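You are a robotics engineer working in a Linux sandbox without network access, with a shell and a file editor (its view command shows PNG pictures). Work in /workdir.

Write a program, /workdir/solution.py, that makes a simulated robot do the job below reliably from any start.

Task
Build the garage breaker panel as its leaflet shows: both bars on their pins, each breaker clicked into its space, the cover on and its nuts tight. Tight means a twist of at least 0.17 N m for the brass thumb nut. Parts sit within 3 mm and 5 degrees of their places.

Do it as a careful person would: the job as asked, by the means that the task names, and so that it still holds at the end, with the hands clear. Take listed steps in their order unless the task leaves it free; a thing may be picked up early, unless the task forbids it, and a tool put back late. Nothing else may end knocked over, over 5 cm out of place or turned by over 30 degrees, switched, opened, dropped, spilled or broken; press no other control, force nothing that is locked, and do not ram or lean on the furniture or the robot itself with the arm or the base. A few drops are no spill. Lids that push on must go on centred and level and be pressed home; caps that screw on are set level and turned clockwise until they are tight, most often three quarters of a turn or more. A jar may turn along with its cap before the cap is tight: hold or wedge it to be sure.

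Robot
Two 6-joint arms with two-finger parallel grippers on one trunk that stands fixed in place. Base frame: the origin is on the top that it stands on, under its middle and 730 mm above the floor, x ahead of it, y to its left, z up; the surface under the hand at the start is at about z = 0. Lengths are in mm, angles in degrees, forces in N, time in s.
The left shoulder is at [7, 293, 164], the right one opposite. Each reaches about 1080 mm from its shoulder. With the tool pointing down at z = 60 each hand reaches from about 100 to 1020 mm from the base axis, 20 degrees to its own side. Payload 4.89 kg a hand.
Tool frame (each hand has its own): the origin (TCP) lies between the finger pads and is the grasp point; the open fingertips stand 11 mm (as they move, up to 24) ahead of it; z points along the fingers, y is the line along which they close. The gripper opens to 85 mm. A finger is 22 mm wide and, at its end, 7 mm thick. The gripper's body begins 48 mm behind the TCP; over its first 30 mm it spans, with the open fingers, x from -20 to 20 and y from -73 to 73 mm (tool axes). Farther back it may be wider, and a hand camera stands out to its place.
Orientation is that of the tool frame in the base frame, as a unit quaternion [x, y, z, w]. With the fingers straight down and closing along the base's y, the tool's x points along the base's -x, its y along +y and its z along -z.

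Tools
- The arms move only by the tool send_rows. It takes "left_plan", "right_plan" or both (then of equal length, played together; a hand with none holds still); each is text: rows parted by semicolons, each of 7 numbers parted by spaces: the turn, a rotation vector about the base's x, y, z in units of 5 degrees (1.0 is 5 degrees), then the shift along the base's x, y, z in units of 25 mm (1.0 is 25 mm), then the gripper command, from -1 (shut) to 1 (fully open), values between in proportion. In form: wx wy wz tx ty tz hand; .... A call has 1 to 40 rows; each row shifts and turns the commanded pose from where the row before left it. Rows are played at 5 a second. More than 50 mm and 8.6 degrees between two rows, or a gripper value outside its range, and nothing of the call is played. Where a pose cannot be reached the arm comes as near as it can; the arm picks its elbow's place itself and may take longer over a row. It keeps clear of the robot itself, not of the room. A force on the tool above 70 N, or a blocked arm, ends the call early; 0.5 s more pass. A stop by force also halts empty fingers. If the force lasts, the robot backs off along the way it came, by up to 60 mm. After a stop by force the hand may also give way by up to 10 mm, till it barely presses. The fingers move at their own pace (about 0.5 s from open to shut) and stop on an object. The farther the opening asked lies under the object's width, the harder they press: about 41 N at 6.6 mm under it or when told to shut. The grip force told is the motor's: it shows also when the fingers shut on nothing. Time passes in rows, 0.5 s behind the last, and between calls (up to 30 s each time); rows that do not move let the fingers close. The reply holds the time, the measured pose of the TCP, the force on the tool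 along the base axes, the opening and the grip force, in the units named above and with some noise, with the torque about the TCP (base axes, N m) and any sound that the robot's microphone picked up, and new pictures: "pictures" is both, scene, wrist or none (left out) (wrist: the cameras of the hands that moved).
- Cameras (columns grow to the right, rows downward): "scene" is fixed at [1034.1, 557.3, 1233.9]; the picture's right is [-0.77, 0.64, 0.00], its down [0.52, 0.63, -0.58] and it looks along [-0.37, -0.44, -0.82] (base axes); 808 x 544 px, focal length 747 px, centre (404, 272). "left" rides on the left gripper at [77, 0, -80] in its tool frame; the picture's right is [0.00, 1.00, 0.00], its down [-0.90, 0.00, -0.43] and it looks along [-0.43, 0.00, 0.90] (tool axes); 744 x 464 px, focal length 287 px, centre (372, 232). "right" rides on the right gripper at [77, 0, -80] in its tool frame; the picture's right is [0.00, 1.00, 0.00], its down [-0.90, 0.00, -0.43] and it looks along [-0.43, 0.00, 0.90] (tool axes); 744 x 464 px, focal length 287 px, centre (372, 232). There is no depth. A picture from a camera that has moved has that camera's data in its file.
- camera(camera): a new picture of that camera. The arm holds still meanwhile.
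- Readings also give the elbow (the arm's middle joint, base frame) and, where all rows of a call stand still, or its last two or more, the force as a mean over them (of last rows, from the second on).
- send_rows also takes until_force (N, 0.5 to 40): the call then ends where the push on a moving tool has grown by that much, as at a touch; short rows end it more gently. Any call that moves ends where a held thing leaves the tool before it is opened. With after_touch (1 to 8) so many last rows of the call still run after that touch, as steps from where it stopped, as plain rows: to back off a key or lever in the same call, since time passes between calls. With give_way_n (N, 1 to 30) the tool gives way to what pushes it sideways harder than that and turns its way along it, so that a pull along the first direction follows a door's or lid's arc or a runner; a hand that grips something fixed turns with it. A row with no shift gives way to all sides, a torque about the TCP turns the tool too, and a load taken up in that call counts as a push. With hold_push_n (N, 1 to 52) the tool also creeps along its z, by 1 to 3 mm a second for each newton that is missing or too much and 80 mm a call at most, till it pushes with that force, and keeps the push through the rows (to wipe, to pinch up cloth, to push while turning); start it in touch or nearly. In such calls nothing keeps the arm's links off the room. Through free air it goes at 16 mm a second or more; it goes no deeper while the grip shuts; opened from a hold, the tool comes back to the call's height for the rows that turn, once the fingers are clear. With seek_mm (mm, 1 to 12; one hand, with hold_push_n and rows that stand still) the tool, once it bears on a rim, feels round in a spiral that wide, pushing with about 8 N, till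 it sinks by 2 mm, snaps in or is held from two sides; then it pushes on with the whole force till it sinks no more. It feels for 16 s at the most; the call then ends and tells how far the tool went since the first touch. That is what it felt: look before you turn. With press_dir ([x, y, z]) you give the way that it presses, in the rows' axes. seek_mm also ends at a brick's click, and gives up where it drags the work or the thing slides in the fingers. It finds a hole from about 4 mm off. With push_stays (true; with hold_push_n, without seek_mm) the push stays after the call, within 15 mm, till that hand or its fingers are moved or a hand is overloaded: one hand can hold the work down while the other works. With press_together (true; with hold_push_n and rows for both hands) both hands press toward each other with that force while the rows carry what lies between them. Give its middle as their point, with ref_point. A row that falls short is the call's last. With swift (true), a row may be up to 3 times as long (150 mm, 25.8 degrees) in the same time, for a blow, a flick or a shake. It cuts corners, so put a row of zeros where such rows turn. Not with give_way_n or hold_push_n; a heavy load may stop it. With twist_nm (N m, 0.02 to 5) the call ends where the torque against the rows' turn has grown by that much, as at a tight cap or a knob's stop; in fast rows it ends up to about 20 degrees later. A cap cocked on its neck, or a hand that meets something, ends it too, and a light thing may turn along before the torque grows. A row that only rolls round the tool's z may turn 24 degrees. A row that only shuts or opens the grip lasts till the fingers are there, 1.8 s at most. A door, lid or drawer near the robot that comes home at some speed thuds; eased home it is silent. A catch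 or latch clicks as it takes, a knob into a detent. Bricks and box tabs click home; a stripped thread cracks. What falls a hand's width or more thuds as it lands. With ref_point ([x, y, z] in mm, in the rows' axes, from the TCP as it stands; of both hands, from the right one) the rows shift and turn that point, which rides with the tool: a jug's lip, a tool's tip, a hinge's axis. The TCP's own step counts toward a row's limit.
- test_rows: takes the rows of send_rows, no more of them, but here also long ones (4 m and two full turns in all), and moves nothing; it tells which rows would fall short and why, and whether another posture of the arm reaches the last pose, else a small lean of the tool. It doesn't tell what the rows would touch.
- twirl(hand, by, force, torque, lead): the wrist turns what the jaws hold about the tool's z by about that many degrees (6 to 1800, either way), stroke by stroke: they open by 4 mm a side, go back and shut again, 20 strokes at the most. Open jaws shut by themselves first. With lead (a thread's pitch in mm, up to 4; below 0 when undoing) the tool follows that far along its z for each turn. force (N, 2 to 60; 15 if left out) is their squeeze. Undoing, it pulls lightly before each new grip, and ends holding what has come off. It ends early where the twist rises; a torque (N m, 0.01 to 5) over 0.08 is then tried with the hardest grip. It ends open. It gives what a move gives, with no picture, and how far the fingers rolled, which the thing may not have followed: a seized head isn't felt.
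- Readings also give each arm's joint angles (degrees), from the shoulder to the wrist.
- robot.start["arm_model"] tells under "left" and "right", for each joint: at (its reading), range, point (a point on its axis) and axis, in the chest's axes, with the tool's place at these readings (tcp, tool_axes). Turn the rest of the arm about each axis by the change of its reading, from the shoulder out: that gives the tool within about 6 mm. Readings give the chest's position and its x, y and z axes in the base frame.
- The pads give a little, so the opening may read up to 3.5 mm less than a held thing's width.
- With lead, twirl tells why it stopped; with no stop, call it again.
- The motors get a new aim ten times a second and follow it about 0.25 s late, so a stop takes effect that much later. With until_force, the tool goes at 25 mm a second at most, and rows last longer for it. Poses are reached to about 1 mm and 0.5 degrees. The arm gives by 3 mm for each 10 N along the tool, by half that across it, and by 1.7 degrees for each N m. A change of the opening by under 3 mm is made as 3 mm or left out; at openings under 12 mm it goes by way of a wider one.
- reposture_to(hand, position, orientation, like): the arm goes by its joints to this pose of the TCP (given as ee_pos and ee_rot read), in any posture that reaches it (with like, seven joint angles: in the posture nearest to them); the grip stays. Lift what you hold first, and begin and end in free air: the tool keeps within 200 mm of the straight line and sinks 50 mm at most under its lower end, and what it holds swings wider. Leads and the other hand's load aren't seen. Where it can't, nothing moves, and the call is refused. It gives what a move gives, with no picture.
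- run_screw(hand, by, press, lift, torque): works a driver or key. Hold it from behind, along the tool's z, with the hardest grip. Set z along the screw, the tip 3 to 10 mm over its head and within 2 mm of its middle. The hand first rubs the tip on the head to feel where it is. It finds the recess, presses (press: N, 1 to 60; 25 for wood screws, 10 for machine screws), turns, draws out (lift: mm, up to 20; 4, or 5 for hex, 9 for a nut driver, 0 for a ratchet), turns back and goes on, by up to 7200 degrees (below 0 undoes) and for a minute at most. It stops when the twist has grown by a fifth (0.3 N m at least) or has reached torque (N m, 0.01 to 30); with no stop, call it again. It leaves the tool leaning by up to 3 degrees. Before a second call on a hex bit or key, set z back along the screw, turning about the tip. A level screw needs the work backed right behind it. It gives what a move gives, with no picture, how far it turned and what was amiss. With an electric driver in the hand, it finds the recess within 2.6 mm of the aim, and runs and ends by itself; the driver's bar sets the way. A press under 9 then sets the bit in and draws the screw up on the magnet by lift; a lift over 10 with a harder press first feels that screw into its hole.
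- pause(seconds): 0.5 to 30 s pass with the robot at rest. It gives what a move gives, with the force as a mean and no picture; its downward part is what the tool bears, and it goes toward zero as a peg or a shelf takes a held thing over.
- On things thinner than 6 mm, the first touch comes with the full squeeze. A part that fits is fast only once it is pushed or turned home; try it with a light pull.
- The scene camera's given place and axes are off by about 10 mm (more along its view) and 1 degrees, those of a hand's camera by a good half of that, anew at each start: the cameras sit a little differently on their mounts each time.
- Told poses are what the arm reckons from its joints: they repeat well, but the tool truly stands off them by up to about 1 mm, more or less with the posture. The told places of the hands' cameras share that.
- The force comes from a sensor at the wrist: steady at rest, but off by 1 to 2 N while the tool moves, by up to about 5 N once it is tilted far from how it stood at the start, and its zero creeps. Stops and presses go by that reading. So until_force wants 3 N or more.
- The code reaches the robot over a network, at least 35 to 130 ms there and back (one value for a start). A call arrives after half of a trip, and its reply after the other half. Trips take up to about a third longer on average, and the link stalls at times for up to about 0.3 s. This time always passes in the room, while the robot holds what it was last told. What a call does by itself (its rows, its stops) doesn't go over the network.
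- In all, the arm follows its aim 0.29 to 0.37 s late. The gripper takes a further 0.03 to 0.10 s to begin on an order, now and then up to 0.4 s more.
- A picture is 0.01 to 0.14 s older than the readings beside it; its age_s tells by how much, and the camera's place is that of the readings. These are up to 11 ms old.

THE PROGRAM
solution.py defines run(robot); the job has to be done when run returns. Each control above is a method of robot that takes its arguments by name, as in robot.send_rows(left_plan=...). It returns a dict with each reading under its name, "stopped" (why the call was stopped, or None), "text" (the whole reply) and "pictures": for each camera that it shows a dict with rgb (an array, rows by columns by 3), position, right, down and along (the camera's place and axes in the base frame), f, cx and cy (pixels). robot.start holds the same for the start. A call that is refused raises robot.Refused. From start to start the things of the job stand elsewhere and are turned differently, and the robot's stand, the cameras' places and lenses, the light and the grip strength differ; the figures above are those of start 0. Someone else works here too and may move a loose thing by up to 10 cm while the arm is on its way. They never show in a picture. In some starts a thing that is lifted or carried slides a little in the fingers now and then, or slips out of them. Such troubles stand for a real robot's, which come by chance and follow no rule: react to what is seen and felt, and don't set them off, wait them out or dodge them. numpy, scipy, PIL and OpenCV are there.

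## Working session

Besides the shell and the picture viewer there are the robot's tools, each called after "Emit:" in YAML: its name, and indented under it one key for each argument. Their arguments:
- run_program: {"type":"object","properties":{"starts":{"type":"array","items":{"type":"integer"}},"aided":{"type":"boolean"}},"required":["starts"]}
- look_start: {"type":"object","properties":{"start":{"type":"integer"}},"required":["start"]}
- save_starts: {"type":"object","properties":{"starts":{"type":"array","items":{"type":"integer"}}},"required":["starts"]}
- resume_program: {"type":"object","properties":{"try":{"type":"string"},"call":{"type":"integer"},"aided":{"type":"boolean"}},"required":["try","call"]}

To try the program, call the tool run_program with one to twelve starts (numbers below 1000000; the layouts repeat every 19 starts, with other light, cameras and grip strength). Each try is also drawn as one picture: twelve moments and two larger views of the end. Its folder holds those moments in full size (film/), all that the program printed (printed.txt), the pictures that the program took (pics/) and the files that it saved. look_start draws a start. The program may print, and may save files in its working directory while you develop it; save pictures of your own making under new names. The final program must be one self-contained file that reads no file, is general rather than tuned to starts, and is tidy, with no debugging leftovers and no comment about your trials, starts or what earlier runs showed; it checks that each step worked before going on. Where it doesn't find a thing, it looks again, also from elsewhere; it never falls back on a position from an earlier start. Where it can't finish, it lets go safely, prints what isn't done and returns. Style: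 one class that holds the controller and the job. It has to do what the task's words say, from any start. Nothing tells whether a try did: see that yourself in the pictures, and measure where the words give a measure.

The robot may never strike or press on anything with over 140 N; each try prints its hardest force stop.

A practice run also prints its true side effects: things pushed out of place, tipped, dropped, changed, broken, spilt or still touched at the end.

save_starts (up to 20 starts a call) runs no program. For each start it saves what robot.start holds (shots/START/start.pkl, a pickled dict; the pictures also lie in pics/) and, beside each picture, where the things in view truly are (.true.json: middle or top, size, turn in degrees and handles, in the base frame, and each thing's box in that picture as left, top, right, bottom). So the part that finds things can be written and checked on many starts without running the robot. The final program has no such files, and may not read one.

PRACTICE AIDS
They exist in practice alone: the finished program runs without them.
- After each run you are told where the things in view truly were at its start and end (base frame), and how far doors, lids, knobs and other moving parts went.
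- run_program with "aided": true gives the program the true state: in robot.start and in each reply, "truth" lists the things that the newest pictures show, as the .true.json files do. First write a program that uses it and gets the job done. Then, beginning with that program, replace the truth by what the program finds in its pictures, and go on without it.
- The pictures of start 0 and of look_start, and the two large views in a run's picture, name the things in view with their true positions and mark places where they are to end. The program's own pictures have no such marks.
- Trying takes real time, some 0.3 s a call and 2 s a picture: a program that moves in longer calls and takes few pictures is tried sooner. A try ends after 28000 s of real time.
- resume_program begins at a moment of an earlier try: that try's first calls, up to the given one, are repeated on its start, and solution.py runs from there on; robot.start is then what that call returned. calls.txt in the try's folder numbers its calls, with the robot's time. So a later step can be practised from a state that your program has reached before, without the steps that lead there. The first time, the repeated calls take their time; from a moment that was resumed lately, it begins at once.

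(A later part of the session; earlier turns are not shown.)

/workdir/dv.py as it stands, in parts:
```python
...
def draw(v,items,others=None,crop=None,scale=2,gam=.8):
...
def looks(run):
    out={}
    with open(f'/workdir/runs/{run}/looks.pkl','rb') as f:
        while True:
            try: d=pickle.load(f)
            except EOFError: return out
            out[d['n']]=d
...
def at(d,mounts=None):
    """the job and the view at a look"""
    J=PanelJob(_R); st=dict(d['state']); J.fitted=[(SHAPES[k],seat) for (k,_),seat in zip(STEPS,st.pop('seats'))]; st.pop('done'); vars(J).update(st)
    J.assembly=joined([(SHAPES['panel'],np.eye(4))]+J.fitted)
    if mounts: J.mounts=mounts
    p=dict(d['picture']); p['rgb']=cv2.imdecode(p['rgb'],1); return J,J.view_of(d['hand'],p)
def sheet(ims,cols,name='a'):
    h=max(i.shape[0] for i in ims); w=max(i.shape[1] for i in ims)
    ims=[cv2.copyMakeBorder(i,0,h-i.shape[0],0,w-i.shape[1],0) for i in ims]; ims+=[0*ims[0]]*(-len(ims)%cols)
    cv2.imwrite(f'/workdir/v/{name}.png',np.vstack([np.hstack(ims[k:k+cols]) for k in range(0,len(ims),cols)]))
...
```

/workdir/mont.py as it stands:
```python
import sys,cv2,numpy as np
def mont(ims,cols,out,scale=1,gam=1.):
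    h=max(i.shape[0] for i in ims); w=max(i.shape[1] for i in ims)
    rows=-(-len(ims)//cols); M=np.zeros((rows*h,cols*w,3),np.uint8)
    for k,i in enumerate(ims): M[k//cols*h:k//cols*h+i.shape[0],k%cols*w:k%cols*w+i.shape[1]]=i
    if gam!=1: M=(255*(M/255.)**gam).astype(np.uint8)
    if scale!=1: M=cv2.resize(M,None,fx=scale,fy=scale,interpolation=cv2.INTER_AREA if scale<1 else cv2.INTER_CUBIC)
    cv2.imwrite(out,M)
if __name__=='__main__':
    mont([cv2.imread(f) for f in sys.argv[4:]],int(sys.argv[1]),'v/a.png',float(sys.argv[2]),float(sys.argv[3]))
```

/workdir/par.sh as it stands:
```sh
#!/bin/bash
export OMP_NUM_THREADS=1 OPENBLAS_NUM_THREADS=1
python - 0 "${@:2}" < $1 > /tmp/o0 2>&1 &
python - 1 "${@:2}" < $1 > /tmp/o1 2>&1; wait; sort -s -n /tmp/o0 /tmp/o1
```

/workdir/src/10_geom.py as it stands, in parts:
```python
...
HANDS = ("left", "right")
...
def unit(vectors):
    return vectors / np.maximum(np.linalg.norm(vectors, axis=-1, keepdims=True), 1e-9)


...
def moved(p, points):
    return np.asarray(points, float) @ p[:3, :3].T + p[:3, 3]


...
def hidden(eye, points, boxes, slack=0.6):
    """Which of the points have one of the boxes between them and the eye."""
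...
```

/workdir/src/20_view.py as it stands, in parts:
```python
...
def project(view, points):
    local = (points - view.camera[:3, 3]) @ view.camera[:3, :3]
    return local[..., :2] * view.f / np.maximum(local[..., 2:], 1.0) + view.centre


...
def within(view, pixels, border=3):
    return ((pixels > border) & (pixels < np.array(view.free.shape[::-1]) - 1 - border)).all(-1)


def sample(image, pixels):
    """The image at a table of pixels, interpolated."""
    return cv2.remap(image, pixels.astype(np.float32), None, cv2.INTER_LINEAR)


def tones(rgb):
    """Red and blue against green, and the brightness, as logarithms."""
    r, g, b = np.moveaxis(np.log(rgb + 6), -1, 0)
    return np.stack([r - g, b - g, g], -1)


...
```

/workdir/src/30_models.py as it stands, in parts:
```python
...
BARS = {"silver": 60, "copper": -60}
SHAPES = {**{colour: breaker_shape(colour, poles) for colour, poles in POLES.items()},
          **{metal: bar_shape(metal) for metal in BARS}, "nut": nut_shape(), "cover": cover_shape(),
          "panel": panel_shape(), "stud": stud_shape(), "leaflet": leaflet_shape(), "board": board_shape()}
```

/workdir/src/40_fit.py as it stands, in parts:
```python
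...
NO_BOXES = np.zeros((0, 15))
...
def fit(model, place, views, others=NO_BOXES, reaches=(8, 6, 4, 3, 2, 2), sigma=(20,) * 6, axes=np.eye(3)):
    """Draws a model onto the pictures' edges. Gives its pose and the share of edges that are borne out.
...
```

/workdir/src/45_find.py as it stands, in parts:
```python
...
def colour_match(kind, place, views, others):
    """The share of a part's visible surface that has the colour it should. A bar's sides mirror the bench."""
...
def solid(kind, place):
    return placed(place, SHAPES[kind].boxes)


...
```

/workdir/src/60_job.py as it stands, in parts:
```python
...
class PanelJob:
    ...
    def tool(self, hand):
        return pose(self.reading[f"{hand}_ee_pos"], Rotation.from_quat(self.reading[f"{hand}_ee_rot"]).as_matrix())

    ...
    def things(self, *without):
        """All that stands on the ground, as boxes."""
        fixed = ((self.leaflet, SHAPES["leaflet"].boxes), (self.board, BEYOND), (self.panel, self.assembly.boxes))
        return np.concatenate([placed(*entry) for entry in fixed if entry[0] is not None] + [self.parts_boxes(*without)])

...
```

Emit:
run_program:
  starts: [0,2,5,7,8,11,12,14,18]
  aided: true

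```text
start 0: the program ran to its end; ended at 1583 s after 430 calls; force stops 0; side effects: none; picture: runs/014_start0/film.png
truly, at the start (base frame, mm): garage breaker panel middle [475.0, 10.0, 47.0], turned 90.0 degrees; neutral bar middle [400.0, -295.0, 26.0], turned 90.0 degrees; ground bar middle [450.0, -295.0, 26.0], turned 90.0 degrees; panel cover middle [535.0, 315.0, 34.0], turned 180.0 degrees; white double breaker middle [520.0, -359.0, 31.0], turned -113.0 degrees; blue breaker middle [638.0, -428.0, 18.0], turned -95.0 degrees; red breaker middle [701.0, -7.0, 21.0], turned -1.0 degrees; blue breaker middle [708.0, -247.0, 21.0], turned 1.0 degrees; yellow breaker middle [391.0, -410.0, 21.0], turned -90.0 degrees; green double breaker middle [535.0, -255.0, 31.0], turned 83.0 degrees; red breaker middle [692.0, -119.0, 21.0], turned 25.0 degrees; blue breaker middle [708.0, 66.0, 21.0], turned 0.0 degrees; red breaker middle [618.0, -194.0, 21.0], turned -24.0 degrees; blue breaker middle [704.0, -192.0, 45.0], turned -91.0 degrees; brass thumb nut middle [644.0, 124.0, 19.0], turned -121.0 degrees; brass thumb nut middle [588.0, 14.0, 19.0], turned -90.0 degrees
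truly, at the end (base frame, mm): garage breaker panel middle [474.0, 10.0, 47.0], turned 90.0 degrees; panel cover middle [474.0, 9.0, 74.0], turned 90.0 degrees; white double breaker middle [474.0, -87.0, 55.0], turned 90.0 degrees; blue breaker middle [474.0, 78.0, 55.0], turned 90.0 degrees; red breaker middle [474.0, 97.0, 55.0], turned 90.0 degrees; blue breaker middle [474.0, -19.0, 55.0], turned 90.0 degrees; yellow breaker middle [474.0, 0.0, 55.0], turned 90.0 degrees; green double breaker middle [474.0, 29.0, 55.0], turned 90.0 degrees; red breaker middle [474.0, 58.0, 55.0], turned 90.0 degrees; blue breaker middle [474.0, 117.0, 55.0], turned 90.0 degrees; red breaker middle [474.0, -39.0, 55.0], turned 90.0 degrees; blue breaker middle [474.0, -58.0, 55.0], turned 90.0 degrees; brass thumb nut middle [406.0, 143.0, 73.0], turned -145.0 degrees; brass thumb nut middle [542.0, 143.0, 73.0], turned 172.0 degrees; brass thumb nut middle [542.0, -123.0, 73.0], turned 70.0 degrees; brass thumb nut middle [406.0, -123.0, 73.0], turned 54.0 degrees
Setback: the white part is not where it was.
Setback: the yellow part slipped out of the right hand.
The panel is built.
calls 430 clock 1582.6 real 3352 cpu 98

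start 2: the program ran to its end; ended at 1679 s after 479 calls; force stops 0; side effects: none; picture: runs/014_start2/film.png
truly, at the start (base frame, mm): garage breaker panel middle [538.0, 21.0, 47.0], turned 93.0 degrees; neutral bar middle [482.0, -288.0, 26.0], turned 93.0 degrees; ground bar middle [532.0, -285.0, 26.0], turned 93.0 degrees; panel cover middle [580.0, 329.0, 34.0], turned -177.0 degrees; white double breaker middle [685.0, -24.0, 31.0], turned -113.0 degrees; blue breaker middle [679.0, -395.0, 21.0], turned -88.0 degrees; red breaker middle [714.0, -105.0, 45.0], turned 93.0 degrees; blue breaker middle [650.0, -306.0, 21.0], turned 125.0 degrees; yellow breaker middle [433.0, -323.0, 17.0], turned -177.0 degrees; green double breaker middle [800.0, -176.0, 27.0], turned 1.0 degrees; red breaker middle [607.0, -381.0, 21.0], turned -93.0 degrees; blue breaker middle [503.0, -183.0, 21.0], turned -91.0 degrees; red breaker middle [738.0, -326.0, 21.0], turned 176.0 degrees; blue breaker middle [690.0, -153.0, 21.0], turned -115.0 degrees; brass thumb nut middle [759.0, 93.0, 19.0], turned -101.0 degrees; brass thumb nut middle [756.0, 5.0, 19.0], turned -4.0 degrees
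truly, at the end (base frame, mm): garage breaker panel middle [538.0, 21.0, 47.0], turned 93.0 degrees; panel cover middle [538.0, 21.0, 74.0], turned 93.0 degrees; white double breaker middle [544.0, -76.0, 55.0], turned 93.0 degrees; blue breaker middle [532.0, 127.0, 55.0], turned 93.0 degrees; red breaker middle [541.0, -28.0, 55.0], turned 93.0 degrees; blue breaker middle [540.0, -8.0, 55.0], turned 94.0 degrees; yellow breaker middle [539.0, 11.0, 55.0], turned 94.0 degrees; green double breaker middle [537.0, 40.0, 55.0], turned 93.0 degrees; red breaker middle [533.0, 108.0, 55.0], turned 94.0 degrees; blue breaker middle [543.0, -47.0, 55.0], turned 93.0 degrees; red breaker middle [536.0, 69.0, 55.0], turned 93.0 degrees; blue breaker middle [534.0, 89.0, 55.0], turned 93.0 degrees; brass thumb nut middle [614.0, -108.0, 73.0], turned -107.0 degrees; brass thumb nut middle [479.0, -116.0, 73.0], turned -19.0 degrees; brass thumb nut middle [463.0, 150.0, 73.0], turned 68.0 degrees; brass thumb nut middle [598.0, 158.0, 73.0], turned 175.0 degrees
Setback: the white part is not where it was.
The panel is built.
calls 479 clock 1679.0 real 3456 cpu 114

start 5: the program ran to its end; ended at 1461 s after 381 calls; force stops 0; side effects: none; picture: runs/014_start5/film.png
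truly, at the start (base frame, mm): garage breaker panel middle [572.0, 25.0, 47.0], turned 91.0 degrees; neutral bar middle [501.0, -281.0, 26.0], turned 91.0 degrees; ground bar middle [551.0, -280.0, 26.0], turned 91.0 degrees; panel cover middle [629.0, 331.0, 34.0], turned -179.0 degrees; white double breaker middle [728.0, -209.0, 31.0], turned -94.0 degrees; blue breaker middle [628.0, -256.0, 21.0], turned -121.0 degrees; red breaker middle [703.0, -123.0, 21.0], turned 177.0 degrees; blue breaker middle [744.0, -296.0, 45.0], turned 91.0 degrees; yellow breaker middle [647.0, -402.0, 19.0], turned -89.0 degrees; green double breaker middle [630.0, -173.0, 45.0], turned 91.0 degrees; red breaker middle [534.0, -380.0, 21.0], turned -141.0 degrees; blue breaker middle [772.0, 26.0, 21.0], turned 127.0 degrees; red breaker middle [774.0, -401.0, 20.0], turned -89.0 degrees; blue breaker middle [818.0, -212.0, 19.0], turned 1.0 degrees; brass thumb nut middle [811.0, 90.0, 9.0], turned -147.0 degrees; brass thumb nut middle [762.0, 73.0, 19.0], turned 11.0 degrees
truly, at the end (base frame, mm): garage breaker panel middle [572.0, 25.0, 47.0], turned 91.0 degrees; panel cover middle [573.0, 24.0, 74.0], turned 90.0 degrees; white double breaker middle [573.0, -72.0, 55.0], turned 91.0 degrees; blue breaker middle [573.0, -4.0, 55.0], turned 91.0 degrees; red breaker middle [572.0, 73.0, 55.0], turned 91.0 degrees; blue breaker middle [573.0, -43.0, 55.0], turned 91.0 degrees; yellow breaker middle [573.0, 15.0, 55.0], turned 91.0 degrees; green double breaker middle [572.0, 44.0, 55.0], turned 91.0 degrees; red breaker middle [573.0, -24.0, 55.0], turned 91.0 degrees; blue breaker middle [572.0, 93.0, 55.0], turned 90.0 degrees; red breaker middle [572.0, 112.0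, 55.0], turned 91.0 degrees; blue breaker middle [571.0, 132.0, 55.0], turned 91.0 degrees; brass thumb nut middle [639.0, 159.0, 73.0], turned -143.0 degrees; brass thumb nut middle [642.0, -107.0, 73.0], turned -21.0 degrees; brass thumb nut middle [503.0, 157.0, 73.0], turned 178.0 degrees; brass thumb nut middle [506.0, -109.0, 73.0], turned 54.0 degrees
The panel is built.
calls 381 clock 1460.7 real 3163 cpu 87

start 7: the program ran to its end; ended at 549 s after 274 calls; force stops 0; side effects: none; picture: runs/014_start7/film.png
truly, at the start (base frame, mm): garage breaker panel middle [475.0, 10.0, 47.0], turned 90.0 degrees; neutral bar middle [400.0, -295.0, 26.0], turned 90.0 degrees; ground bar middle [450.0, -295.0, 26.0], turned 90.0 degrees; panel cover middle [535.0, 315.0, 34.0], turned 180.0 degrees; white double breaker middle [643.0, -251.0, 45.0], turned 90.0 degrees; blue breaker middle [530.0, -423.0, 19.0], turned -90.0 degrees; red breaker middle [727.0, -118.0, 17.0], turned 0.0 degrees; blue breaker middle [668.0, -331.0, 21.0], turned 127.0 degrees; yellow breaker middle [650.0, -425.0, 18.0], turned -90.0 degrees; green double breaker middle [533.0, -249.0, 31.0], turned -91.0 degrees; red breaker middle [519.0, -352.0, 21.0], turned 140.0 degrees; blue breaker middle [616.0, -2.0, 21.0], turned -106.0 degrees; red breaker middle [643.0, -375.0, 45.0], turned 90.0 degrees; blue breaker middle [595.0, -154.0, 21.0], turned -154.0 degrees; brass thumb nut middle [714.0, -264.0, 9.0], turned 165.0 degrees; brass thumb nut middle [646.0, 127.0, 19.0], turned -141.0 degrees
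truly, at the end (base frame, mm): garage breaker panel middle [475.0, 10.0, 47.0], turned 90.0 degrees; neutral bar middle [415.0, 10.0, 49.0], turned 90.0 degrees; ground bar middle [450.0, -295.0, 26.0], turned 90.0 degrees; panel cover middle [535.0, 315.0, 34.0], turned 180.0 degrees; white double breaker middle [643.0, -251.0, 45.0], turned 90.0 degrees; blue breaker middle [530.0, -423.0, 19.0], turned -90.0 degrees; red breaker middle [727.0, -118.0, 17.0], turned 0.0 degrees; blue breaker middle [668.0, -331.0, 21.0], turned 126.0 degrees; yellow breaker middle [650.0, -425.0, 18.0], turned -90.0 degrees; green double breaker middle [533.0, -249.0, 31.0], turned -90.0 degrees; red breaker middle [519.0, -352.0, 21.0], turned 139.0 degrees; blue breaker middle [616.0, -2.0, 21.0], turned -106.0 degrees; red breaker middle [643.0, -375.0, 45.0], turned 90.0 degrees; blue breaker middle [595.0, -154.0, 21.0], turned -154.0 degrees; brass thumb nut middle [714.0, -264.0, 9.0], turned 165.0 degrees; brass thumb nut middle [646.0, 127.0, 19.0], turned -141.0 degrees
Setback: the silver part is not seen in the right hand.
Setback: the silver part is not seen in the right hand.
Setback: the silver part is not seen in its seat.
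Setback: no silver part can be taken.
Setback: no silver part can be taken.
Setback: no silver part can be taken.
Setback: no silver part can be taken.
Setback: no silver part can be taken.
Stopped: the silver part could not be built in. Not done: silver, copper, white, blue, red, blue, yellow, green, red, blue, red, blue, cover, nut, nut, nut, nut
calls 274 clock 549.3 real 1037 cpu 97

start 8: the program ran to its end; ended at 1485 s after 400 calls; force stops 0; side effects: none; picture: runs/014_start8/film.png
truly, at the start (base frame, mm): garage breaker panel middle [461.0, 35.0, 47.0], turned 89.0 degrees; neutral bar middle [379.0, -268.0, 26.0], turned 89.0 degrees; ground bar middle [428.0, -269.0, 26.0], turned 89.0 degrees; panel cover middle [529.0, 339.0, 34.0], turned 179.0 degrees; white double breaker middle [505.0, -334.0, 31.0], turned -114.0 degrees; blue breaker middle [389.0, -166.0, 21.0], turned -87.0 degrees; red breaker middle [692.0, -376.0, 19.0], turned -2.0 degrees; blue breaker middle [701.0, -261.0, 18.0], turned -1.0 degrees; yellow breaker middle [416.0, -403.0, 17.0], turned -92.0 degrees; green double breaker middle [511.0, -165.0, 45.0], turned 89.0 degrees; red breaker middle [508.0, -289.0, 45.0], turned 88.0 degrees; blue breaker middle [652.0, -51.0, 21.0], turned -126.0 degrees; red breaker middle [651.0, -196.0, 21.0], turned 142.0 degrees; blue breaker middle [701.0, 37.0, 19.0], turned -1.0 degrees; brass thumb nut middle [615.0, -102.0, 19.0], turned 139.0 degrees; brass thumb nut middle [673.0, 99.0, 19.0], turned 139.0 degrees
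truly, at the end (base frame, mm): garage breaker panel middle [461.0, 35.0, 47.0], turned 89.0 degrees; panel cover middle [461.0, 35.0, 74.0], turned 88.0 degrees; white double breaker middle [459.0, -62.0, 55.0], turned 88.0 degrees; blue breaker middle [460.0, 6.0, 55.0], turned 88.0 degrees; red breaker middle [463.0, 122.0, 55.0], turned 89.0 degrees; blue breaker middle [463.0, 103.0, 55.0], turned 88.0 degrees; yellow breaker middle [461.0, 26.0, 55.0], turned 89.0 degrees; green double breaker middle [462.0, 55.0, 55.0], turned 88.0 degrees; red breaker middle [460.0, -13.0, 55.0], turned 89.0 degrees; blue breaker middle [459.0, -33.0, 55.0], turned 88.0 degrees; red breaker middle [462.0, 84.0, 55.0], turned 89.0 degrees; blue breaker middle [464.0, 142.0, 55.0], turned 89.0 degrees; brass thumb nut middle [390.0, -96.0, 73.0], turned 126.0 degrees; brass thumb nut middle [397.0, 170.0, 73.0], turned 142.0 degrees; brass thumb nut middle [526.0, -100.0, 73.0], turned -130.0 degrees; brass thumb nut middle [533.0, 166.0, 73.0], turned 52.0 degrees
The panel is built.
calls 400 clock 1485.0 real 3246 cpu 99

start 11: the program ran to its end; ended at 1680 s after 458 calls; force stops 0; side effects: none; picture: runs/014_start11/film.png
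truly, at the start (base frame, mm): garage breaker panel middle [468.0, 23.0, 47.0], turned 88.0 degrees; neutral bar middle [383.0, -279.0, 26.0], turned 88.0 degrees; ground bar middle [433.0, -281.0, 26.0], turned 88.0 degrees; panel cover middle [537.0, 326.0, 34.0], turned 178.0 degrees; white double breaker middle [681.0, -190.0, 31.0], turned 16.0 degrees; blue breaker middle [688.0, 27.0, 21.0], turned 31.0 degrees; red breaker middle [715.0, 133.0, 18.0], turned -2.0 degrees; blue breaker middle [702.0, -298.0, 17.0], turned -2.0 degrees; yellow breaker middle [488.0, -384.0, 21.0], turned -130.0 degrees; green double breaker middle [527.0, -202.0, 31.0], turned 13.0 degrees; red breaker middle [652.0, -421.0, 17.0], turned -92.0 degrees; blue breaker middle [654.0, -37.0, 21.0], turned 118.0 degrees; red breaker middle [626.0, -349.0, 21.0], turned -91.0 degrees; blue breaker middle [623.0, -294.0, 45.0], turned 98.0 degrees; brass thumb nut middle [708.0, -110.0, 12.0], turned 92.0 degrees; brass thumb nut middle [582.0, 55.0, 19.0], turned 67.0 degrees
truly, at the end (base frame, mm): garage breaker panel middle [468.0, 23.0, 47.0], turned 88.0 degrees; panel cover middle [468.0, 24.0, 74.0], turned 88.0 degrees; white double breaker middle [465.0, -74.0, 55.0], turned 88.0 degrees; blue breaker middle [470.0, 90.0, 55.0], turned 88.0 degrees; red breaker middle [470.0, 110.0, 55.0], turned 88.0 degrees; blue breaker middle [471.0, 129.0, 55.0], turned 88.0 degrees; yellow breaker middle [467.0, 13.0, 55.0], turned 88.0 degrees; green double breaker middle [468.0, 42.0, 55.0], turned 88.0 degrees; red breaker middle [466.0, -26.0, 55.0], turned 88.0 degrees; blue breaker middle [467.0, -7.0, 55.0], turned 88.0 degrees; red breaker middle [469.0, 71.0, 55.0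], turned 88.0 degrees; blue breaker middle [465.0, -45.0, 55.0], turned 88.0 degrees; brass thumb nut middle [540.0, 153.0, 73.0], turned -74.0 degrees; brass thumb nut middle [404.0, 158.0, 73.0], turned 37.0 degrees; brass thumb nut middle [395.0, -108.0, 73.0], turned -53.0 degrees; brass thumb nut middle [531.0, -113.0, 73.0], turned -115.0 degrees
Setback: the nut part slipped out of the right hand.
The panel is built.
calls 458 clock 1680.0 real 3473 cpu 110

start 12: the program ran to its end; ended at 1623 s after 445 calls; force stops 0; side effects: none; picture: runs/014_start12/film.png
truly, at the start (base frame, mm): garage breaker panel middle [475.0, 10.0, 47.0], turned 90.0 degrees; neutral bar middle [400.0, -295.0, 26.0], turned 90.0 degrees; ground bar middle [450.0, -295.0, 26.0], turned 90.0 degrees; panel cover middle [535.0, 315.0, 34.0], turned 180.0 degrees; white double breaker middle [586.0, -391.0, 31.0], turned -92.0 degrees; blue breaker middle [496.0, -221.0, 21.0], turned 171.0 degrees; red breaker middle [577.0, -211.0, 21.0], turned 175.0 degrees; blue breaker middle [643.0, -313.0, 45.0], turned 90.0 degrees; yellow breaker middle [535.0, -309.0, 21.0], turned -123.0 degrees; green double breaker middle [405.0, -430.0, 27.0], turned -90.0 degrees; red breaker middle [709.0, -268.0, 21.0], turned 5.0 degrees; blue breaker middle [711.0, -92.0, 20.0], turned 0.0 degrees; red breaker middle [678.0, -430.0, 17.0], turned -90.0 degrees; blue breaker middle [507.0, -419.0, 19.0], turned -90.0 degrees; brass thumb nut middle [676.0, 10.0, 19.0], turned -122.0 degrees; brass thumb nut middle [714.0, 124.0, 9.0], turned -63.0 degrees
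truly, at the end (base frame, mm): garage breaker panel middle [475.0, 10.0, 47.0], turned 90.0 degrees; panel cover middle [475.0, 11.0, 74.0], turned 90.0 degrees; white double breaker middle [475.0, -87.0, 55.0], turned 90.0 degrees; blue breaker middle [475.0, -19.0, 55.0], turned 90.0 degrees; red breaker middle [475.0, -39.0, 55.0], turned 90.0 degrees; blue breaker middle [475.0, -58.0, 55.0], turned 90.0 degrees; yellow breaker middle [475.0, 0.0, 55.0], turned 89.0 degrees; green double breaker middle [475.0, 29.0, 55.0], turned 89.0 degrees; red breaker middle [475.0, 58.0, 55.0], turned 90.0 degrees; blue breaker middle [475.0, 78.0, 55.0], turned 90.0 degrees; red breaker middle [475.0, 97.0, 55.0], turned 89.0 degrees; blue breaker middle [475.0, 117.0, 55.0], turned 90.0 degrees; brass thumb nut middle [407.0, -123.0, 73.0], turned -147.0 degrees; brass thumb nut middle [543.0, -123.0, 73.0], turned -23.0 degrees; brass thumb nut middle [407.0, 143.0, 73.0], turned 94.0 degrees; brass thumb nut middle [543.0, 143.0, 73.0], turned 128.0 degrees
The panel is built.
calls 445 clock 1622.5 real 3398 cpu 127

start 14: the program ran to its end; ended at 1747 s after 491 calls; force stops 0; side effects: none; picture: runs/014_start14/film.png
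truly, at the start (base frame, mm): garage breaker panel middle [467.0, 14.0, 47.0], turned 89.0 degrees; neutral bar middle [389.0, -291.0, 26.0], turned 89.0 degrees; ground bar middle [439.0, -291.0, 26.0], turned 89.0 degrees; panel cover middle [530.0, 318.0, 34.0], turned 179.0 degrees; white double breaker middle [423.0, -180.0, 31.0], turned -124.0 degrees; blue breaker middle [366.0, -390.0, 21.0], turned -129.0 degrees; red breaker middle [575.0, -248.0, 21.0], turned 159.0 degrees; blue breaker middle [487.0, -318.0, 21.0], turned -169.0 degrees; yellow breaker middle [707.0, -249.0, 19.0], turned -1.0 degrees; green double breaker middle [520.0, -186.0, 45.0], turned 89.0 degrees; red breaker middle [466.0, -424.0, 18.0], turned -91.0 degrees; blue breaker middle [598.0, -66.0, 21.0], turned -33.0 degrees; red breaker middle [639.0, -412.0, 21.0], turned -91.0 degrees; blue breaker middle [713.0, -372.0, 17.0], turned -1.0 degrees; brass thumb nut middle [710.0, -120.0, 7.0], turned -51.0 degrees; brass thumb nut middle [612.0, 46.0, 19.0], turned 143.0 degrees
truly, at the end (base frame, mm): garage breaker panel middle [468.0, 13.0, 47.0], turned 89.0 degrees; panel cover middle [468.0, 13.0, 74.0], turned 90.0 degrees; white double breaker middle [467.0, -84.0, 55.0], turned 89.0 degrees; blue breaker middle [467.0, -16.0, 55.0], turned 90.0 degrees; red breaker middle [467.0, -35.0, 55.0], turned 89.0 degrees; blue breaker middle [467.0, -54.0, 55.0], turned 89.0 degrees; yellow breaker middle [468.0, 4.0, 55.0], turned 89.0 degrees; green double breaker middle [468.0, 33.0, 55.0], turned 90.0 degrees; red breaker middle [468.0, 62.0, 55.0], turned 90.0 degrees; blue breaker middle [468.0, 81.0, 55.0], turned 89.0 degrees; red breaker middle [468.0,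 101.0, 55.0], turned 90.0 degrees; blue breaker middle [469.0, 120.0, 55.0], turned 89.0 degrees; brass thumb nut middle [537.0, 146.0, 73.0], turned -42.0 degrees; brass thumb nut middle [534.0, -120.0, 73.0], turned 79.0 degrees; brass thumb nut middle [398.0, -119.0, 73.0], turned 159.0 degrees; brass thumb nut middle [401.0, 147.0, 73.0], turned 57.0 degrees
Setback: the blue part slipped out of the right hand.
The panel is built.
calls 491 clock 1747.3 real 3600 cpu 110

start 18: the program ran to its end; ended at 829 s after 394 calls; force stops 0; side effects: none; picture: runs/014_start18/film.png
truly, at the start (base frame, mm): garage breaker panel middle [484.0, 50.0, 47.0], turned 87.0 degrees; neutral bar middle [393.0, -250.0, 26.0], turned 87.0 degrees; ground bar middle [442.0, -253.0, 26.0], turned 87.0 degrees; panel cover middle [560.0, 352.0, 34.0], turned 177.0 degrees; white double breaker middle [695.0, -191.0, 31.0], turned -5.0 degrees; blue breaker middle [615.0, 86.0, 21.0], turned 159.0 degrees; red breaker middle [644.0, -95.0, 45.0], turned 87.0 degrees; blue breaker middle [674.0, -299.0, 21.0], turned 5.0 degrees; yellow breaker middle [487.0, -293.0, 21.0], turned -173.0 degrees; green double breaker middle [525.0, -193.0, 31.0], turned -46.0 degrees; red breaker middle [398.0, -364.0, 22.0], turned -93.0 degrees; blue breaker middle [547.0, -284.0, 45.0], turned -163.0 degrees; red breaker middle [631.0, -367.0, 21.0], turned -92.0 degrees; blue breaker middle [629.0, 1.0, 21.0], turned 169.0 degrees; brass thumb nut middle [396.0, -160.0, 19.0], turned -79.0 degrees; brass thumb nut middle [742.0, 7.0, 7.0], turned 154.0 degrees
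truly, at the end (base frame, mm): garage breaker panel middle [484.0, 50.0, 47.0], turned 87.0 degrees; neutral bar middle [424.0, 53.0, 49.0], turned 86.0 degrees; ground bar middle [544.0, 47.0, 49.0], turned 87.0 degrees; panel cover middle [560.0, 352.0, 34.0], turned 177.0 degrees; white double breaker middle [641.0, -169.0, 31.0], turned -168.0 degrees; blue breaker middle [615.0, 86.0, 21.0], turned 157.0 degrees; red breaker middle [644.0, -95.0, 45.0], turned 87.0 degrees; blue breaker middle [674.0, -299.0, 21.0], turned 11.0 degrees; yellow breaker middle [487.0, -293.0, 21.0], turned -175.0 degrees; green double breaker middle [525.0, -193.0, 31.0], turned -41.0 degrees; red breaker middle [399.0, -365.0, 22.0], turned -93.0 degrees; blue breaker middle [547.0, -284.0, 45.0], turned -163.0 degrees; red breaker middle [631.0, -367.0, 21.0], turned -92.0 degrees; blue breaker middle [629.0, 1.0, 21.0], turned 167.0 degrees; brass thumb nut middle [396.0, -160.0, 19.0], turned -79.0 degrees; brass thumb nut middle [742.0, 7.0, 7.0], turned 154.0 degrees
Setback: the white part is not seen in the right hand.
Setback: the white part is not seen in the right hand.
Setback: the white part is not seen in the right hand.
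Setback: the white part is not seen in the right hand.
Setback: the white part slipped out of the right hand.
Setback: the white part is not seen in the right hand.
Setback: the white part slipped out of the right hand.
Setback: the white part is not seen in the right hand.
Stopped: the white part could not be built in. Not done: white, blue, red, blue, yellow, green, red, blue, red, blue, cover, nut, nut, nut, nut
calls 394 clock 828.6 real 1600 cpu 119
```

```bash
cd /workdir; sort -k2 -n /tmp/mem.log | tail -1; grep -n "find\|silver\|SETBACK" runs/014_start7/log.txt | cut -c1-190 | head -40; grep -n "white\|SETBACK" runs/014_start18/log.txt | cut -c1-190 | head -24
```

```text
32:     find cover 1 [([535.0, 314.0, 34.0], 0, 0.68), ([535.0, 314.0, 34.0], 0, 0.68)]
33:     find white 1 [([643.0, -251.0, 45.0], 0, 0.59), ([529.0, 2.0, 62.0], 1, 0.03)]
34:     find green 1 [([533.0, -249.0, 30.0], 1, 0.58)]
35:     find blue 4 [([595.0, -154.0, 21.0], 1, 0.61), ([616.0, -2.0, 21.0], 1, 0.59), ([668.0, -331.0, 21.0], 1, 0.58), ([530.0, -423.0, 18.0], 1, 0.46)]
36:     find red 3 [([727.0, -118.0, 16.0], 1, 0.52), ([519.0, -352.0, 21.0], 1, 0.49), ([643.0, -375.0, 44.0], 0, 0.44)]
37:     find yellow 1 [([650.0, -425.0, 18.0], 1, 0.43)]
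38:     find silver 1 [([400.0, -295.0, 26.0], 0, 0.37), ([769.0, 536.0, 15.0], 2, 0.03)]
39:     find copper 1 [([450.0, -295.0, 25.0], 0, 0.36), ([454.0, 65.0, 23.0], 0, 0.01)]
40:     find nut 4 [([643.0, 174.0, 18.0], 0, 0.52), ([646.0, 127.0, 18.0], 0, 0.49), ([715.0, 168.0, 11.0], 1, 0.23), ([717.0, -264.0, 12.0], 2, 0.16), ([632.0, -402.0, 44.0], 1, 0.04)]
52:     rated review silver 0.38 moved [-0.  0. -0. -0.  0.  0.] truth-est 
63:     find nut 1 [([715.0, -263.0, 8.0], 0.5, 0.45)]
65:PLAN call 36 step 0 silver silver right  cost 0.9 part [ 399.9 -295.1   19.1    0.     0.    89.9] w 12 tilt 0
70:     rated review silver 0.50 moved [ 0.3 -0.2 -0.   0.   0.   0. ] truth-est [-0.3  0.4  0.4]
77:SETBACK the silver part is not seen in the right hand
80:     gauge silver moved(tool axes) [ 0.1 -0.5 -0.1 -0.   0.1 -0. ] truth-est [ 0.6 -0.4 -0.2]
91:     find silver 1 [([265.0, -230.0, 6.0], 0, 0.39), ([383.0, -120.0, 37.0], 0, 0.0)]
135:     rated review silver 0.45 moved [ 0.  -0.   0.1 -0.   0.   0.1] truth-est 
152:     rated review silver 0.45 moved [-0.  -0.   0.1 -0.   0.  -0. ] truth-est 
154:PLAN call 83 step 0 silver silver right  cost 1.0 part [ 265.1 -229.8    0.    -0.     0.     0.1] w 12 tilt 0
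157:     rated review silver 0.38 moved [ 0.5 -0.  -0.   0.   0.  -0.1] truth-est [-0.6 -0.2  0.5]
164:SETBACK the silver part is not seen in the right hand
167:     gauge silver moved(tool axes) [-0.6  0.4  4.5  0.  -1.9  0. ] truth-est [-1.4 -0.4  3.3]
178:     find silver 1 [([264.0, -230.0, 7.0], 0, 0.39), ([385.0, -108.0, 33.0], 0, 0.03)]
222:     rated review silver 0.39 moved [ 0.2 -0.1  0.1 -0.   0.1  0.2] truth-est 
239:     rated review silver 0.39 moved [-0.  -0.   0.1 -0.   0.1  0. ] truth-est 
241:PLAN call 130 step 0 silver silver right  cost 1.3 part [ 264.  -230.2    0.     0.     0.   179.9] w 12 tilt 0
244:     rated review silver 0.39 moved [ 0.1  0.2 -0.   0.   0.  -0.2] truth-est [-0.1 -0.   0.5]
251:     gauge silver moved(tool axes) [-0.5 -0.1 -0.3 -0.  -0.1  0. ] truth-est [ 0.4 -1.4  0.4]
259:     rated confirm silver 0.01 moved [ 0.2 -0.1  0.9  0.   0.   0. ] truth-est [-0.4  0.  -0.4]
260:SETBACK the silver part is not seen in its seat
304:     rated review silver 0.44 moved [ 0.1 -0.1  0.3 -0.   0.   0.1] truth-est 
321:     rated review silver 0.45 moved [ 0.   0.   0.2 -0.   0.   0. ] truth-est 
323:PLAN call 170 step 0 silver NONE 1s
324:PLAN call 170 step 0 silver NONE 0s
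325:PLAN call 170 step 0 silver NONE 0s
326:PLAN call 170 step 0 silver NONE 0s
327:PLAN call 170 step 0 silver NONE 0s
328:SETBACK no silver part can be taken
371:     rated review silver 0.52 moved [-0.1  0.   0.  -0.1  0.1 -0. ] truth-est 
388:     rated review silver 0.52 moved [-0.  -0.   0.  -0.1  0.1 -0. ] truth-est 
33:     find white 1 [([695.0, -192.0, 30.0], 1, 0.54), ([277.0, 78.0, 23.0], 1, 0.01)]
42:     rated review white 0.56 moved [-0. -0. -0.  0.  0.  0.] truth-est 
104:PLAN call 56 step 2 white white right HANDOVER cost 0.7 part [ 727.2 -198.    31.3   -8.8  -89.7   -8.8] w 74 tilt 0
109:     rated review white 0.62 moved [-0.6 -0.3 -0.2  0.   0.1  0.2] truth-est [ 0.8  0.9 -0.1]
117:SETBACK the white part is not seen in the right hand
121:     gauge white moved(tool axes) [-0.1 -0.3  1.  -0.   0.8 -0. ] truth-est [-0.4  1.   0.9]
132:     find white 1 [([639.0, -199.0, 30.0], 1, 0.67), ([524.0, -56.0, 32.0], 1, 0.0)]
174:     rated review white 0.62 moved [-0.   0.1 -1.9  0.2  1.3 -0.2] truth-est 
189:     rated review white 0.62 moved [-0.   0.  -1.9  0.2  1.3 -0. ] truth-est 
191:PLAN call 105 step 2 white white right HANDOVER cost 0.6 part [ 671.9 -198.8   31.3    0.   -90.     0. ] w 74 tilt 0
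196:     rated review white 0.64 moved [-0.4 -0.2 -0.2  0.   0.1  0.2] truth-est [ 0.5  1.1 -0.2]
204:SETBACK the white part is not seen in the right hand
208:     gauge white moved(tool axes) [-0.  -0.4  1.6  0.   0.6 -0. ] truth-est [0.4 1.1 1.1]
219:     find white 1 [([639.0, -198.0, 30.0], 1, 0.68), ([530.0, -76.0, 42.0], 1, 0.0)]
261:     rated review white 0.61 moved [-0.1 -0.1 -1.9 -0.1  1.4 -0.2] truth-est 
276:     rated review white 0.61 moved [-0.  -0.  -1.9 -0.1  1.4 -0. ] truth-est 
278:PLAN call 154 step 2 white white right HANDOVER cost 0.7 part [ 672.2 -198.5   31.3   -0.2  -90.    -0.2] w 74 tilt 0
283:     rated review white 0.62 moved [-0.3  0.2 -0.2 -0.   0.1  0.3] truth-est [ 0.1  0.3 -0.1]
291:SETBACK the white part is not seen in the right hand
295:     gauge white moved(tool axes) [-0.2 -0.5  1.  -0.   0.6 -0. ] truth-est [0.4 0.1 0.6]
306:     find white 1 [([639.0, -198.0, 29.0], 1, 0.68), ([529.0, -80.0, 40.0], 1, 0.0)]
348:     rated review white 0.67 moved [ 0.3 -0.1 -2.  -0.   1.3 -0.3] truth-est 
363:     rated review white 0.66 moved [-0.   0.  -2.  -0.   1.3  0. ] truth-est 
365:PLAN call 203 step 2 white white right HANDOVER cost 0.9 part [ 672.  -198.4   31.3   -0.4  -90.    -0.4] w 74 tilt 0sort: cannot read: /tmp/mem.log: No such file or directory
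```

```bash
cd /workdir && cat > /tmp/t.py <<'EOF'
from dv import *
ims=[]
for run,which in (('014_start7',[0,2]),('014_start18',[0])):
    L=looks(run); K=[k for k in sorted(L) if L[k]['stack'].startswith(('lower','hand_over','confirm')) and (run=='014_start7' or k>56)]
    if run=='014_start7': K=[K[0],K[-1]]
    else: K=K[:1]
    for k in K:
        J,v=at(L[k]); h=[h for h in HANDS if J.held[h]]
        if h: p=J.held[h[0]]; T=J.tool(h[0])@p.grip; O=NO_BOXES
        else: p=J.loose[-1]; T=p.place; O=J.things(p)
        T2,q=fit(SHAPES[p.kind],T,[v],O,(5,4,3,2),sigma=(3,.3,3,.1,1,.1),axes=J.tool(v.hand)[:3,:3]); print(run,k,L[k]['stack'],p.kind,'q',q,'col',colour_match(p.kind,T2,[v],O),'wood',v.wood)
        for paint,skin in SHAPES[p.kind].skin.items():
            P=moved(T2,skin[:,:3]); N=skin[:,3:]@T2[:3,:3].T; eye=v.camera[:3,3]; ok=((unit(eye-P)*N).sum(1)>.3)&~hidden(eye,P,np.r_[solid(p.kind,T2),v.robot],1.5)&within(v,project(v,P))
            if p.kind in BARS: ok&=N[:,2]>.6
            t=tones(sample(v.smooth,project(v,P[ok])[None])[0])-v.wood; print('   ',paint,ok.sum(),np.median(t,0),t.std(0))
        ims.append(draw(v,[(SHAPES[p.kind],T2)],scale=1,gam=1))
sheet(ims,3)
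EOF
python - < /tmp/t.py
```

```text
014_start7 44 lower>look silver q 0.23207191789365494 col 0.06945339867027207 wood [ 0.07 -0.14  4.78]
    silver 34 [-0.04  0.04 -0.06] [0.02 0.04 0.52]
014_start7 143 confirm>look silver q 0.155306835950884 col 0.05456560099555645 wood [ 0.07 -0.14  4.82]
    silver 36 [-0.02  0.01  0.03] [0.01 0.02 0.2 ]
014_start18 65 hand_over>look white q 0.44073194100267055 col 0.034632605599566185 wood [ 0.09 -0.15  4.93]
    dark 24 [ 0.06 -0.01 -1.35] [0.04 0.06 0.18]
    white 58 [-0.01  0.02 -0.04] [0.02 0.02 0.2 ]
```

View /workdir/v/a.png

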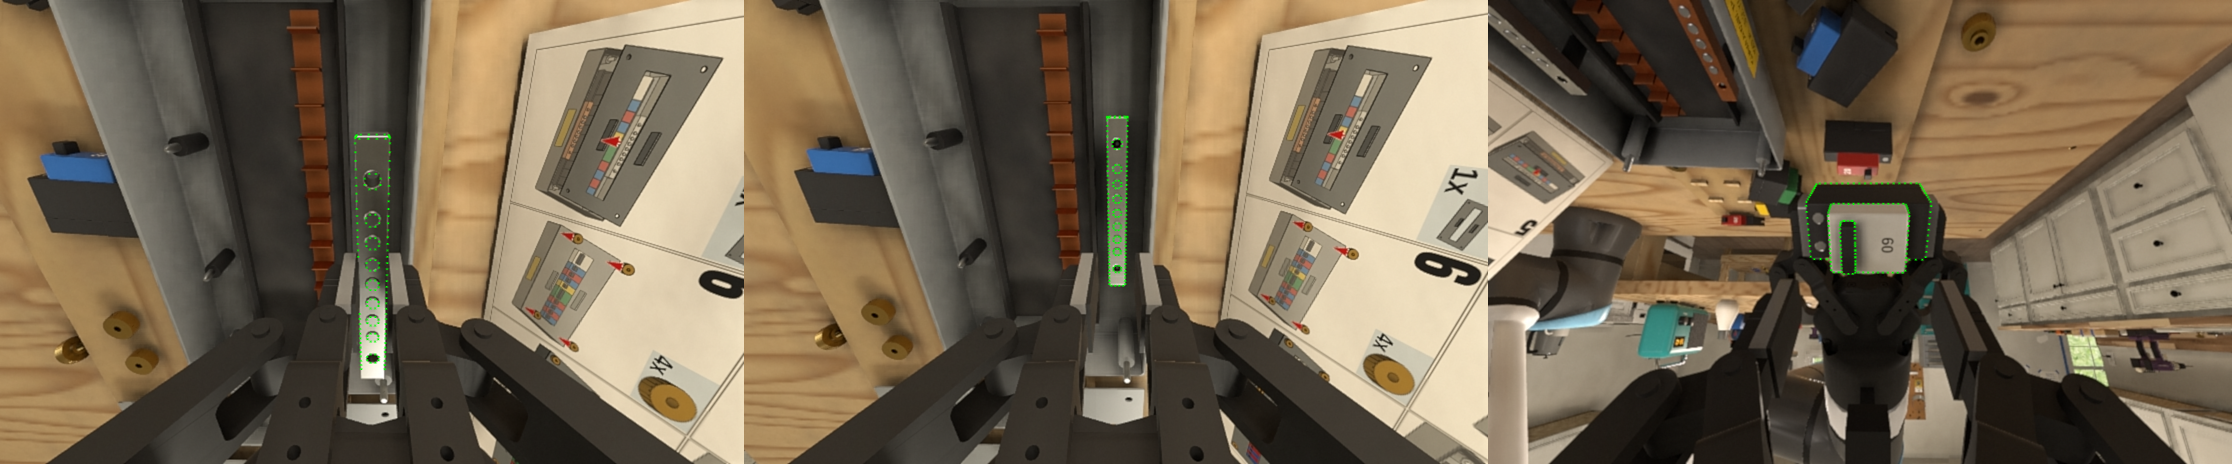

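```bash
cd /workdir && cat > /tmp/p.py <<'EOF'
from dv import *
import sys
R=['013_start%d'%s for s in (1,4,6,9,10)]+['014_start%d'%s for s in (0,2,5,7,8,11,12,14,18)]
for run in R[int(sys.argv[1])::2]:
    L=looks(run)
    for h in HANDS:
        W={True:[],False:[]}
        for k in sorted(L)[:90]:
            if L[k]['hand']==h: W['survey' in L[k]['stack']].append(at(L[k])[1].wood)
        A,B=np.array(W[True]),np.array(W[False])
        if len(B): print(run,h[0],'survey',np.median(A,0),A.min(0)-np.median(A,0),A.max(0)-np.median(A,0),'others',*(np.percentile(B,p,axis=0)-np.median(A,0) for p in (0,10,50,90,100)),flush=True)
EOF
./par.sh /tmp/p.py | sed 's/  */ /g'
```

```text
013_start1 l survey [ 0.23 -0.3 4.76] [-0.01 -0. -0.14] [0. 0. 0.1] others [-0.02 -0.01 -0.22] [-0. -0.01 -0.14] [-0. -0.01 -0.06] [0. 0.01 0.03] [0. 0.01 0.29]
013_start1 r survey [ 0.2 -0.29 4.86] [-0.01 -0.01 -0.17] [0.01 0.01 0.16] others [-0.01 -0.02 -0.27] [-0. -0.02 -0.21] [ 0. -0.01 -0.1 ] [ 0.01 -0. 0.08] [0.01 0.01 0.15]
013_start6 l survey [ 0.15 -0.32 4.71] [-0. -0. -0.17] [0. 0. 0.14] others [-0.01 -0.02 -0.28] [-0. -0.01 -0.25] [ 0. -0.01 -0.12] [ 0.01 -0. 0.11] [0.01 0.01 0.23]
013_start6 r survey [ 0.16 -0.32 4.61] [-0. -0.01 -0.1 ] [0. 0. 0.16] others [-0.01 -0.02 -0.19] [-0. -0.01 -0.12] [-0. 0. 0.01] [0. 0.01 0.08] [0.01 0.01 0.2 ]
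013_start10 l survey [ 0.17 -0.28 4.82] [-0.01 -0.01 -0.1 ] [0.01 0.02 0.18] others [ 0. -0.02 -0.1 ] [ 0. -0.02 -0.08] [ 0. -0.01 -0.04] [ 0.01 -0.01 -0. ] [ 0.01 -0.01 -0. ]
013_start10 r survey [ 0.15 -0.29 4.99] [-0. -0.01 -0.14] [0. 0.02 0.15] others [-0. -0.02 -0.19] [-0. -0.02 -0.12] [ 0. -0.01 -0.04] [0.01 0. 0.04] [0.01 0.01 0.05]
013_start4 l survey [ 0.15 -0.3 4.83] [-0. -0. -0.13] [0. 0.01 0.06] others [-0. -0.01 -0.13] [-0. -0.01 -0.08] [ 0. -0.01 -0.02] [ 0.01 -0. 0.04] [0.01 0. 0.06]
013_start4 r survey [ 0.11 -0.26 4.92] [-0. -0.01 -0.11] [0. 0.01 0.15] others [-0.01 -0.02 -0.2 ] [ 0. -0.02 -0.15] [ 0. -0.01 -0.07] [ 0.01 -0. 0.09] [0.01 0.01 0.12]
013_start9 l survey [ 0.22 -0.33 4.82] [-0.01 -0.01 -0.09] [0.01 0.01 0.14] others [-0.01 -0.01 -0.12] [-0. -0.01 -0.09] [ 0. -0.01 -0.05] [ 0.01 -0. 0.04] [ 0.01 -0. 0.1 ]
013_start9 r survey [ 0.19 -0.32 4.98] [-0. -0.01 -0.08] [0.01 0.01 0.17] others [-0. -0.02 -0.17] [-0. -0.02 -0.14] [ 0. -0.01 -0.04] [ 0.01 -0.01 0.04] [ 0.01 -0.01 0.07]
014_start2 l survey [ 0.18 -0.3 4.77] [-0. -0. -0.1] [0. 0.01 0.13] others [-0.01 -0.01 -0.2 ] [ 0. -0.01 -0.11] [ 0. -0. -0.02] [0. 0. 0.07] [0.01 0.01 0.11]
014_start2 r survey [ 0.21 -0.34 4.98] [-0. -0.01 -0.13] [0.01 0.01 0.13] others [-0.01 -0.03 -0.32] [-0. -0.02 -0.29] [ 0. -0.02 -0.1 ] [0.01 0. 0.05] [0.01 0.01 0.12]
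014_start7 r survey [ 0.22 -0.39 5.05] [-0. -0.01 -0.12] [0. 0.01 0.17] others [-0.15 -0.01 -0.27] [-0.15 -0.01 -0.21] [ 0. -0.01 -0.03] [0.01 0.25 0.04] [0.01 0.26 0.12]
014_start11 l survey [ 0.13 -0.25 4.83] [-0. -0.01 -0.1 ] [0. 0.01 0.21] others [-0.01 -0.01 -0.11] [-0. -0.01 -0.07] [ 0. -0.01 0.01] [0. 0. 0.07] [0.01 0. 0.14]
014_start11 r survey [ 0.12 -0.26 4.87] [-0. -0.01 -0.17] [0. 0.01 0.09] others [-0. -0.02 -0.3 ] [-0. -0.02 -0.24] [ 0. -0.01 -0.09] [0.01 0. 0.1 ] [0.01 0.01 0.14]
014_start14 l survey [ 0.19 -0.32 4.9 ] [-0. -0. -0.08] [0.01 0. 0.11] others [-0. -0. -0.18] [-0. -0. -0.08] [-0. 0. 0.01] [0.01 0.01 0.04] [0.01 0.01 0.09]
014_start14 r survey [ 0.2 -0.31 4.92] [-0. -0.01 -0.1 ] [0.01 0.01 0.19] others [-0. -0.02 -0.31] [-0. -0.02 -0.1 ] [ 0. -0.01 -0.04] [0.01 0. 0.02] [0.01 0.01 0.04]
014_start0 l survey [ 0.17 -0.35 5.04] [-0.01 -0.02 -0.19] [0.01 0.01 0.14] others [-0.02 -0.02 -0.2 ] [-0.01 -0. -0.14] [-0. 0.01 -0.05] [0. 0.02 0.01] [0.02 0.04 0.23]
014_start0 r survey [ 0.14 -0.31 4.93] [-0.01 -0.01 -0.12] [0.01 0.02 0.14] others [-0.01 -0.02 -0.22] [-0. -0.02 -0.15] [ 0.01 -0.01 -0.07] [0.02 0. 0.05] [0.02 0.01 0.06]
014_start5 l survey [ 0.19 -0.33 4.76] [-0.01 -0. -0.12] [0. 0. 0.14] others [-0.02 -0.02 -0.2 ] [-0.01 -0.02 -0.04] [-0. -0.01 0.05] [ 0. -0. 0.18] [0. 0.01 0.38]
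014_start5 r survey [ 0.16 -0.33 4.9 ] [-0.01 -0.01 -0.13] [0.01 0.01 0.19] others [-0.01 -0.03 -0.26] [-0. -0.02 -0.23] [ 0. -0.01 -0.09] [ 0.01 -0.01 0.05] [ 0.01 -0. 0.12]
014_start8 l survey [ 0.18 -0.33 4.77] [-0. -0. -0.11] [0.01 0.01 0.09] others [-0.01 -0.01 -0.18] [-0. -0.01 -0.08] [ 0. -0. -0.02] [0. 0. 0.04] [0.01 0.01 0.05]
014_start8 r survey [ 0.16 -0.3 4.89] [-0.01 -0. -0.09] [0. 0.01 0.2 ] others [-0.01 -0.02 -0.26] [-0. -0.02 -0.22] [ 0.01 -0.01 -0.12] [ 0.01 -0. 0.08] [0.01 0.01 0.15]
014_start12 l survey [ 0.16 -0.29 4.78] [-0.01 -0. -0.06] [0.01 0. 0.12] others [-0.01 -0.01 -0.18] [-0.01 -0.01 -0.07] [-0. 0. 0.] [-0. 0.01 0.08] [0.01 0.02 0.1 ]
014_start12 r survey [ 0.17 -0.29 4.77] [-0.01 -0.01 -0.09] [0.01 0.01 0.11] others [-0.01 -0.02 -0.17] [-0. -0.02 -0.12] [ 0. -0.01 -0. ] [ 0.01 -0. 0.11] [0.01 0. 0.15]
014_start18 l survey [ 0.24 -0.37 4.83] [-0. -0.01 -0.14] [0. 0.01 0.13] others [-0.15 0.21 0.07] [-0.15 0.21 0.08] [-0.15 0.21 0.09] [-0.15 0.21 0.1 ] [-0.15 0.21 0.1 ]
014_start18 r survey [ 0.14 -0.34 4.81] [-0.01 -0.01 -0.13] [0. 0. 0.13] others [-0. -0.02 -0.2 ] [ 0. -0.02 -0.17] [ 0.01 -0.01 -0.08] [ 0.01 0.01 -0.02] [0.01 0.01 0.06]
```

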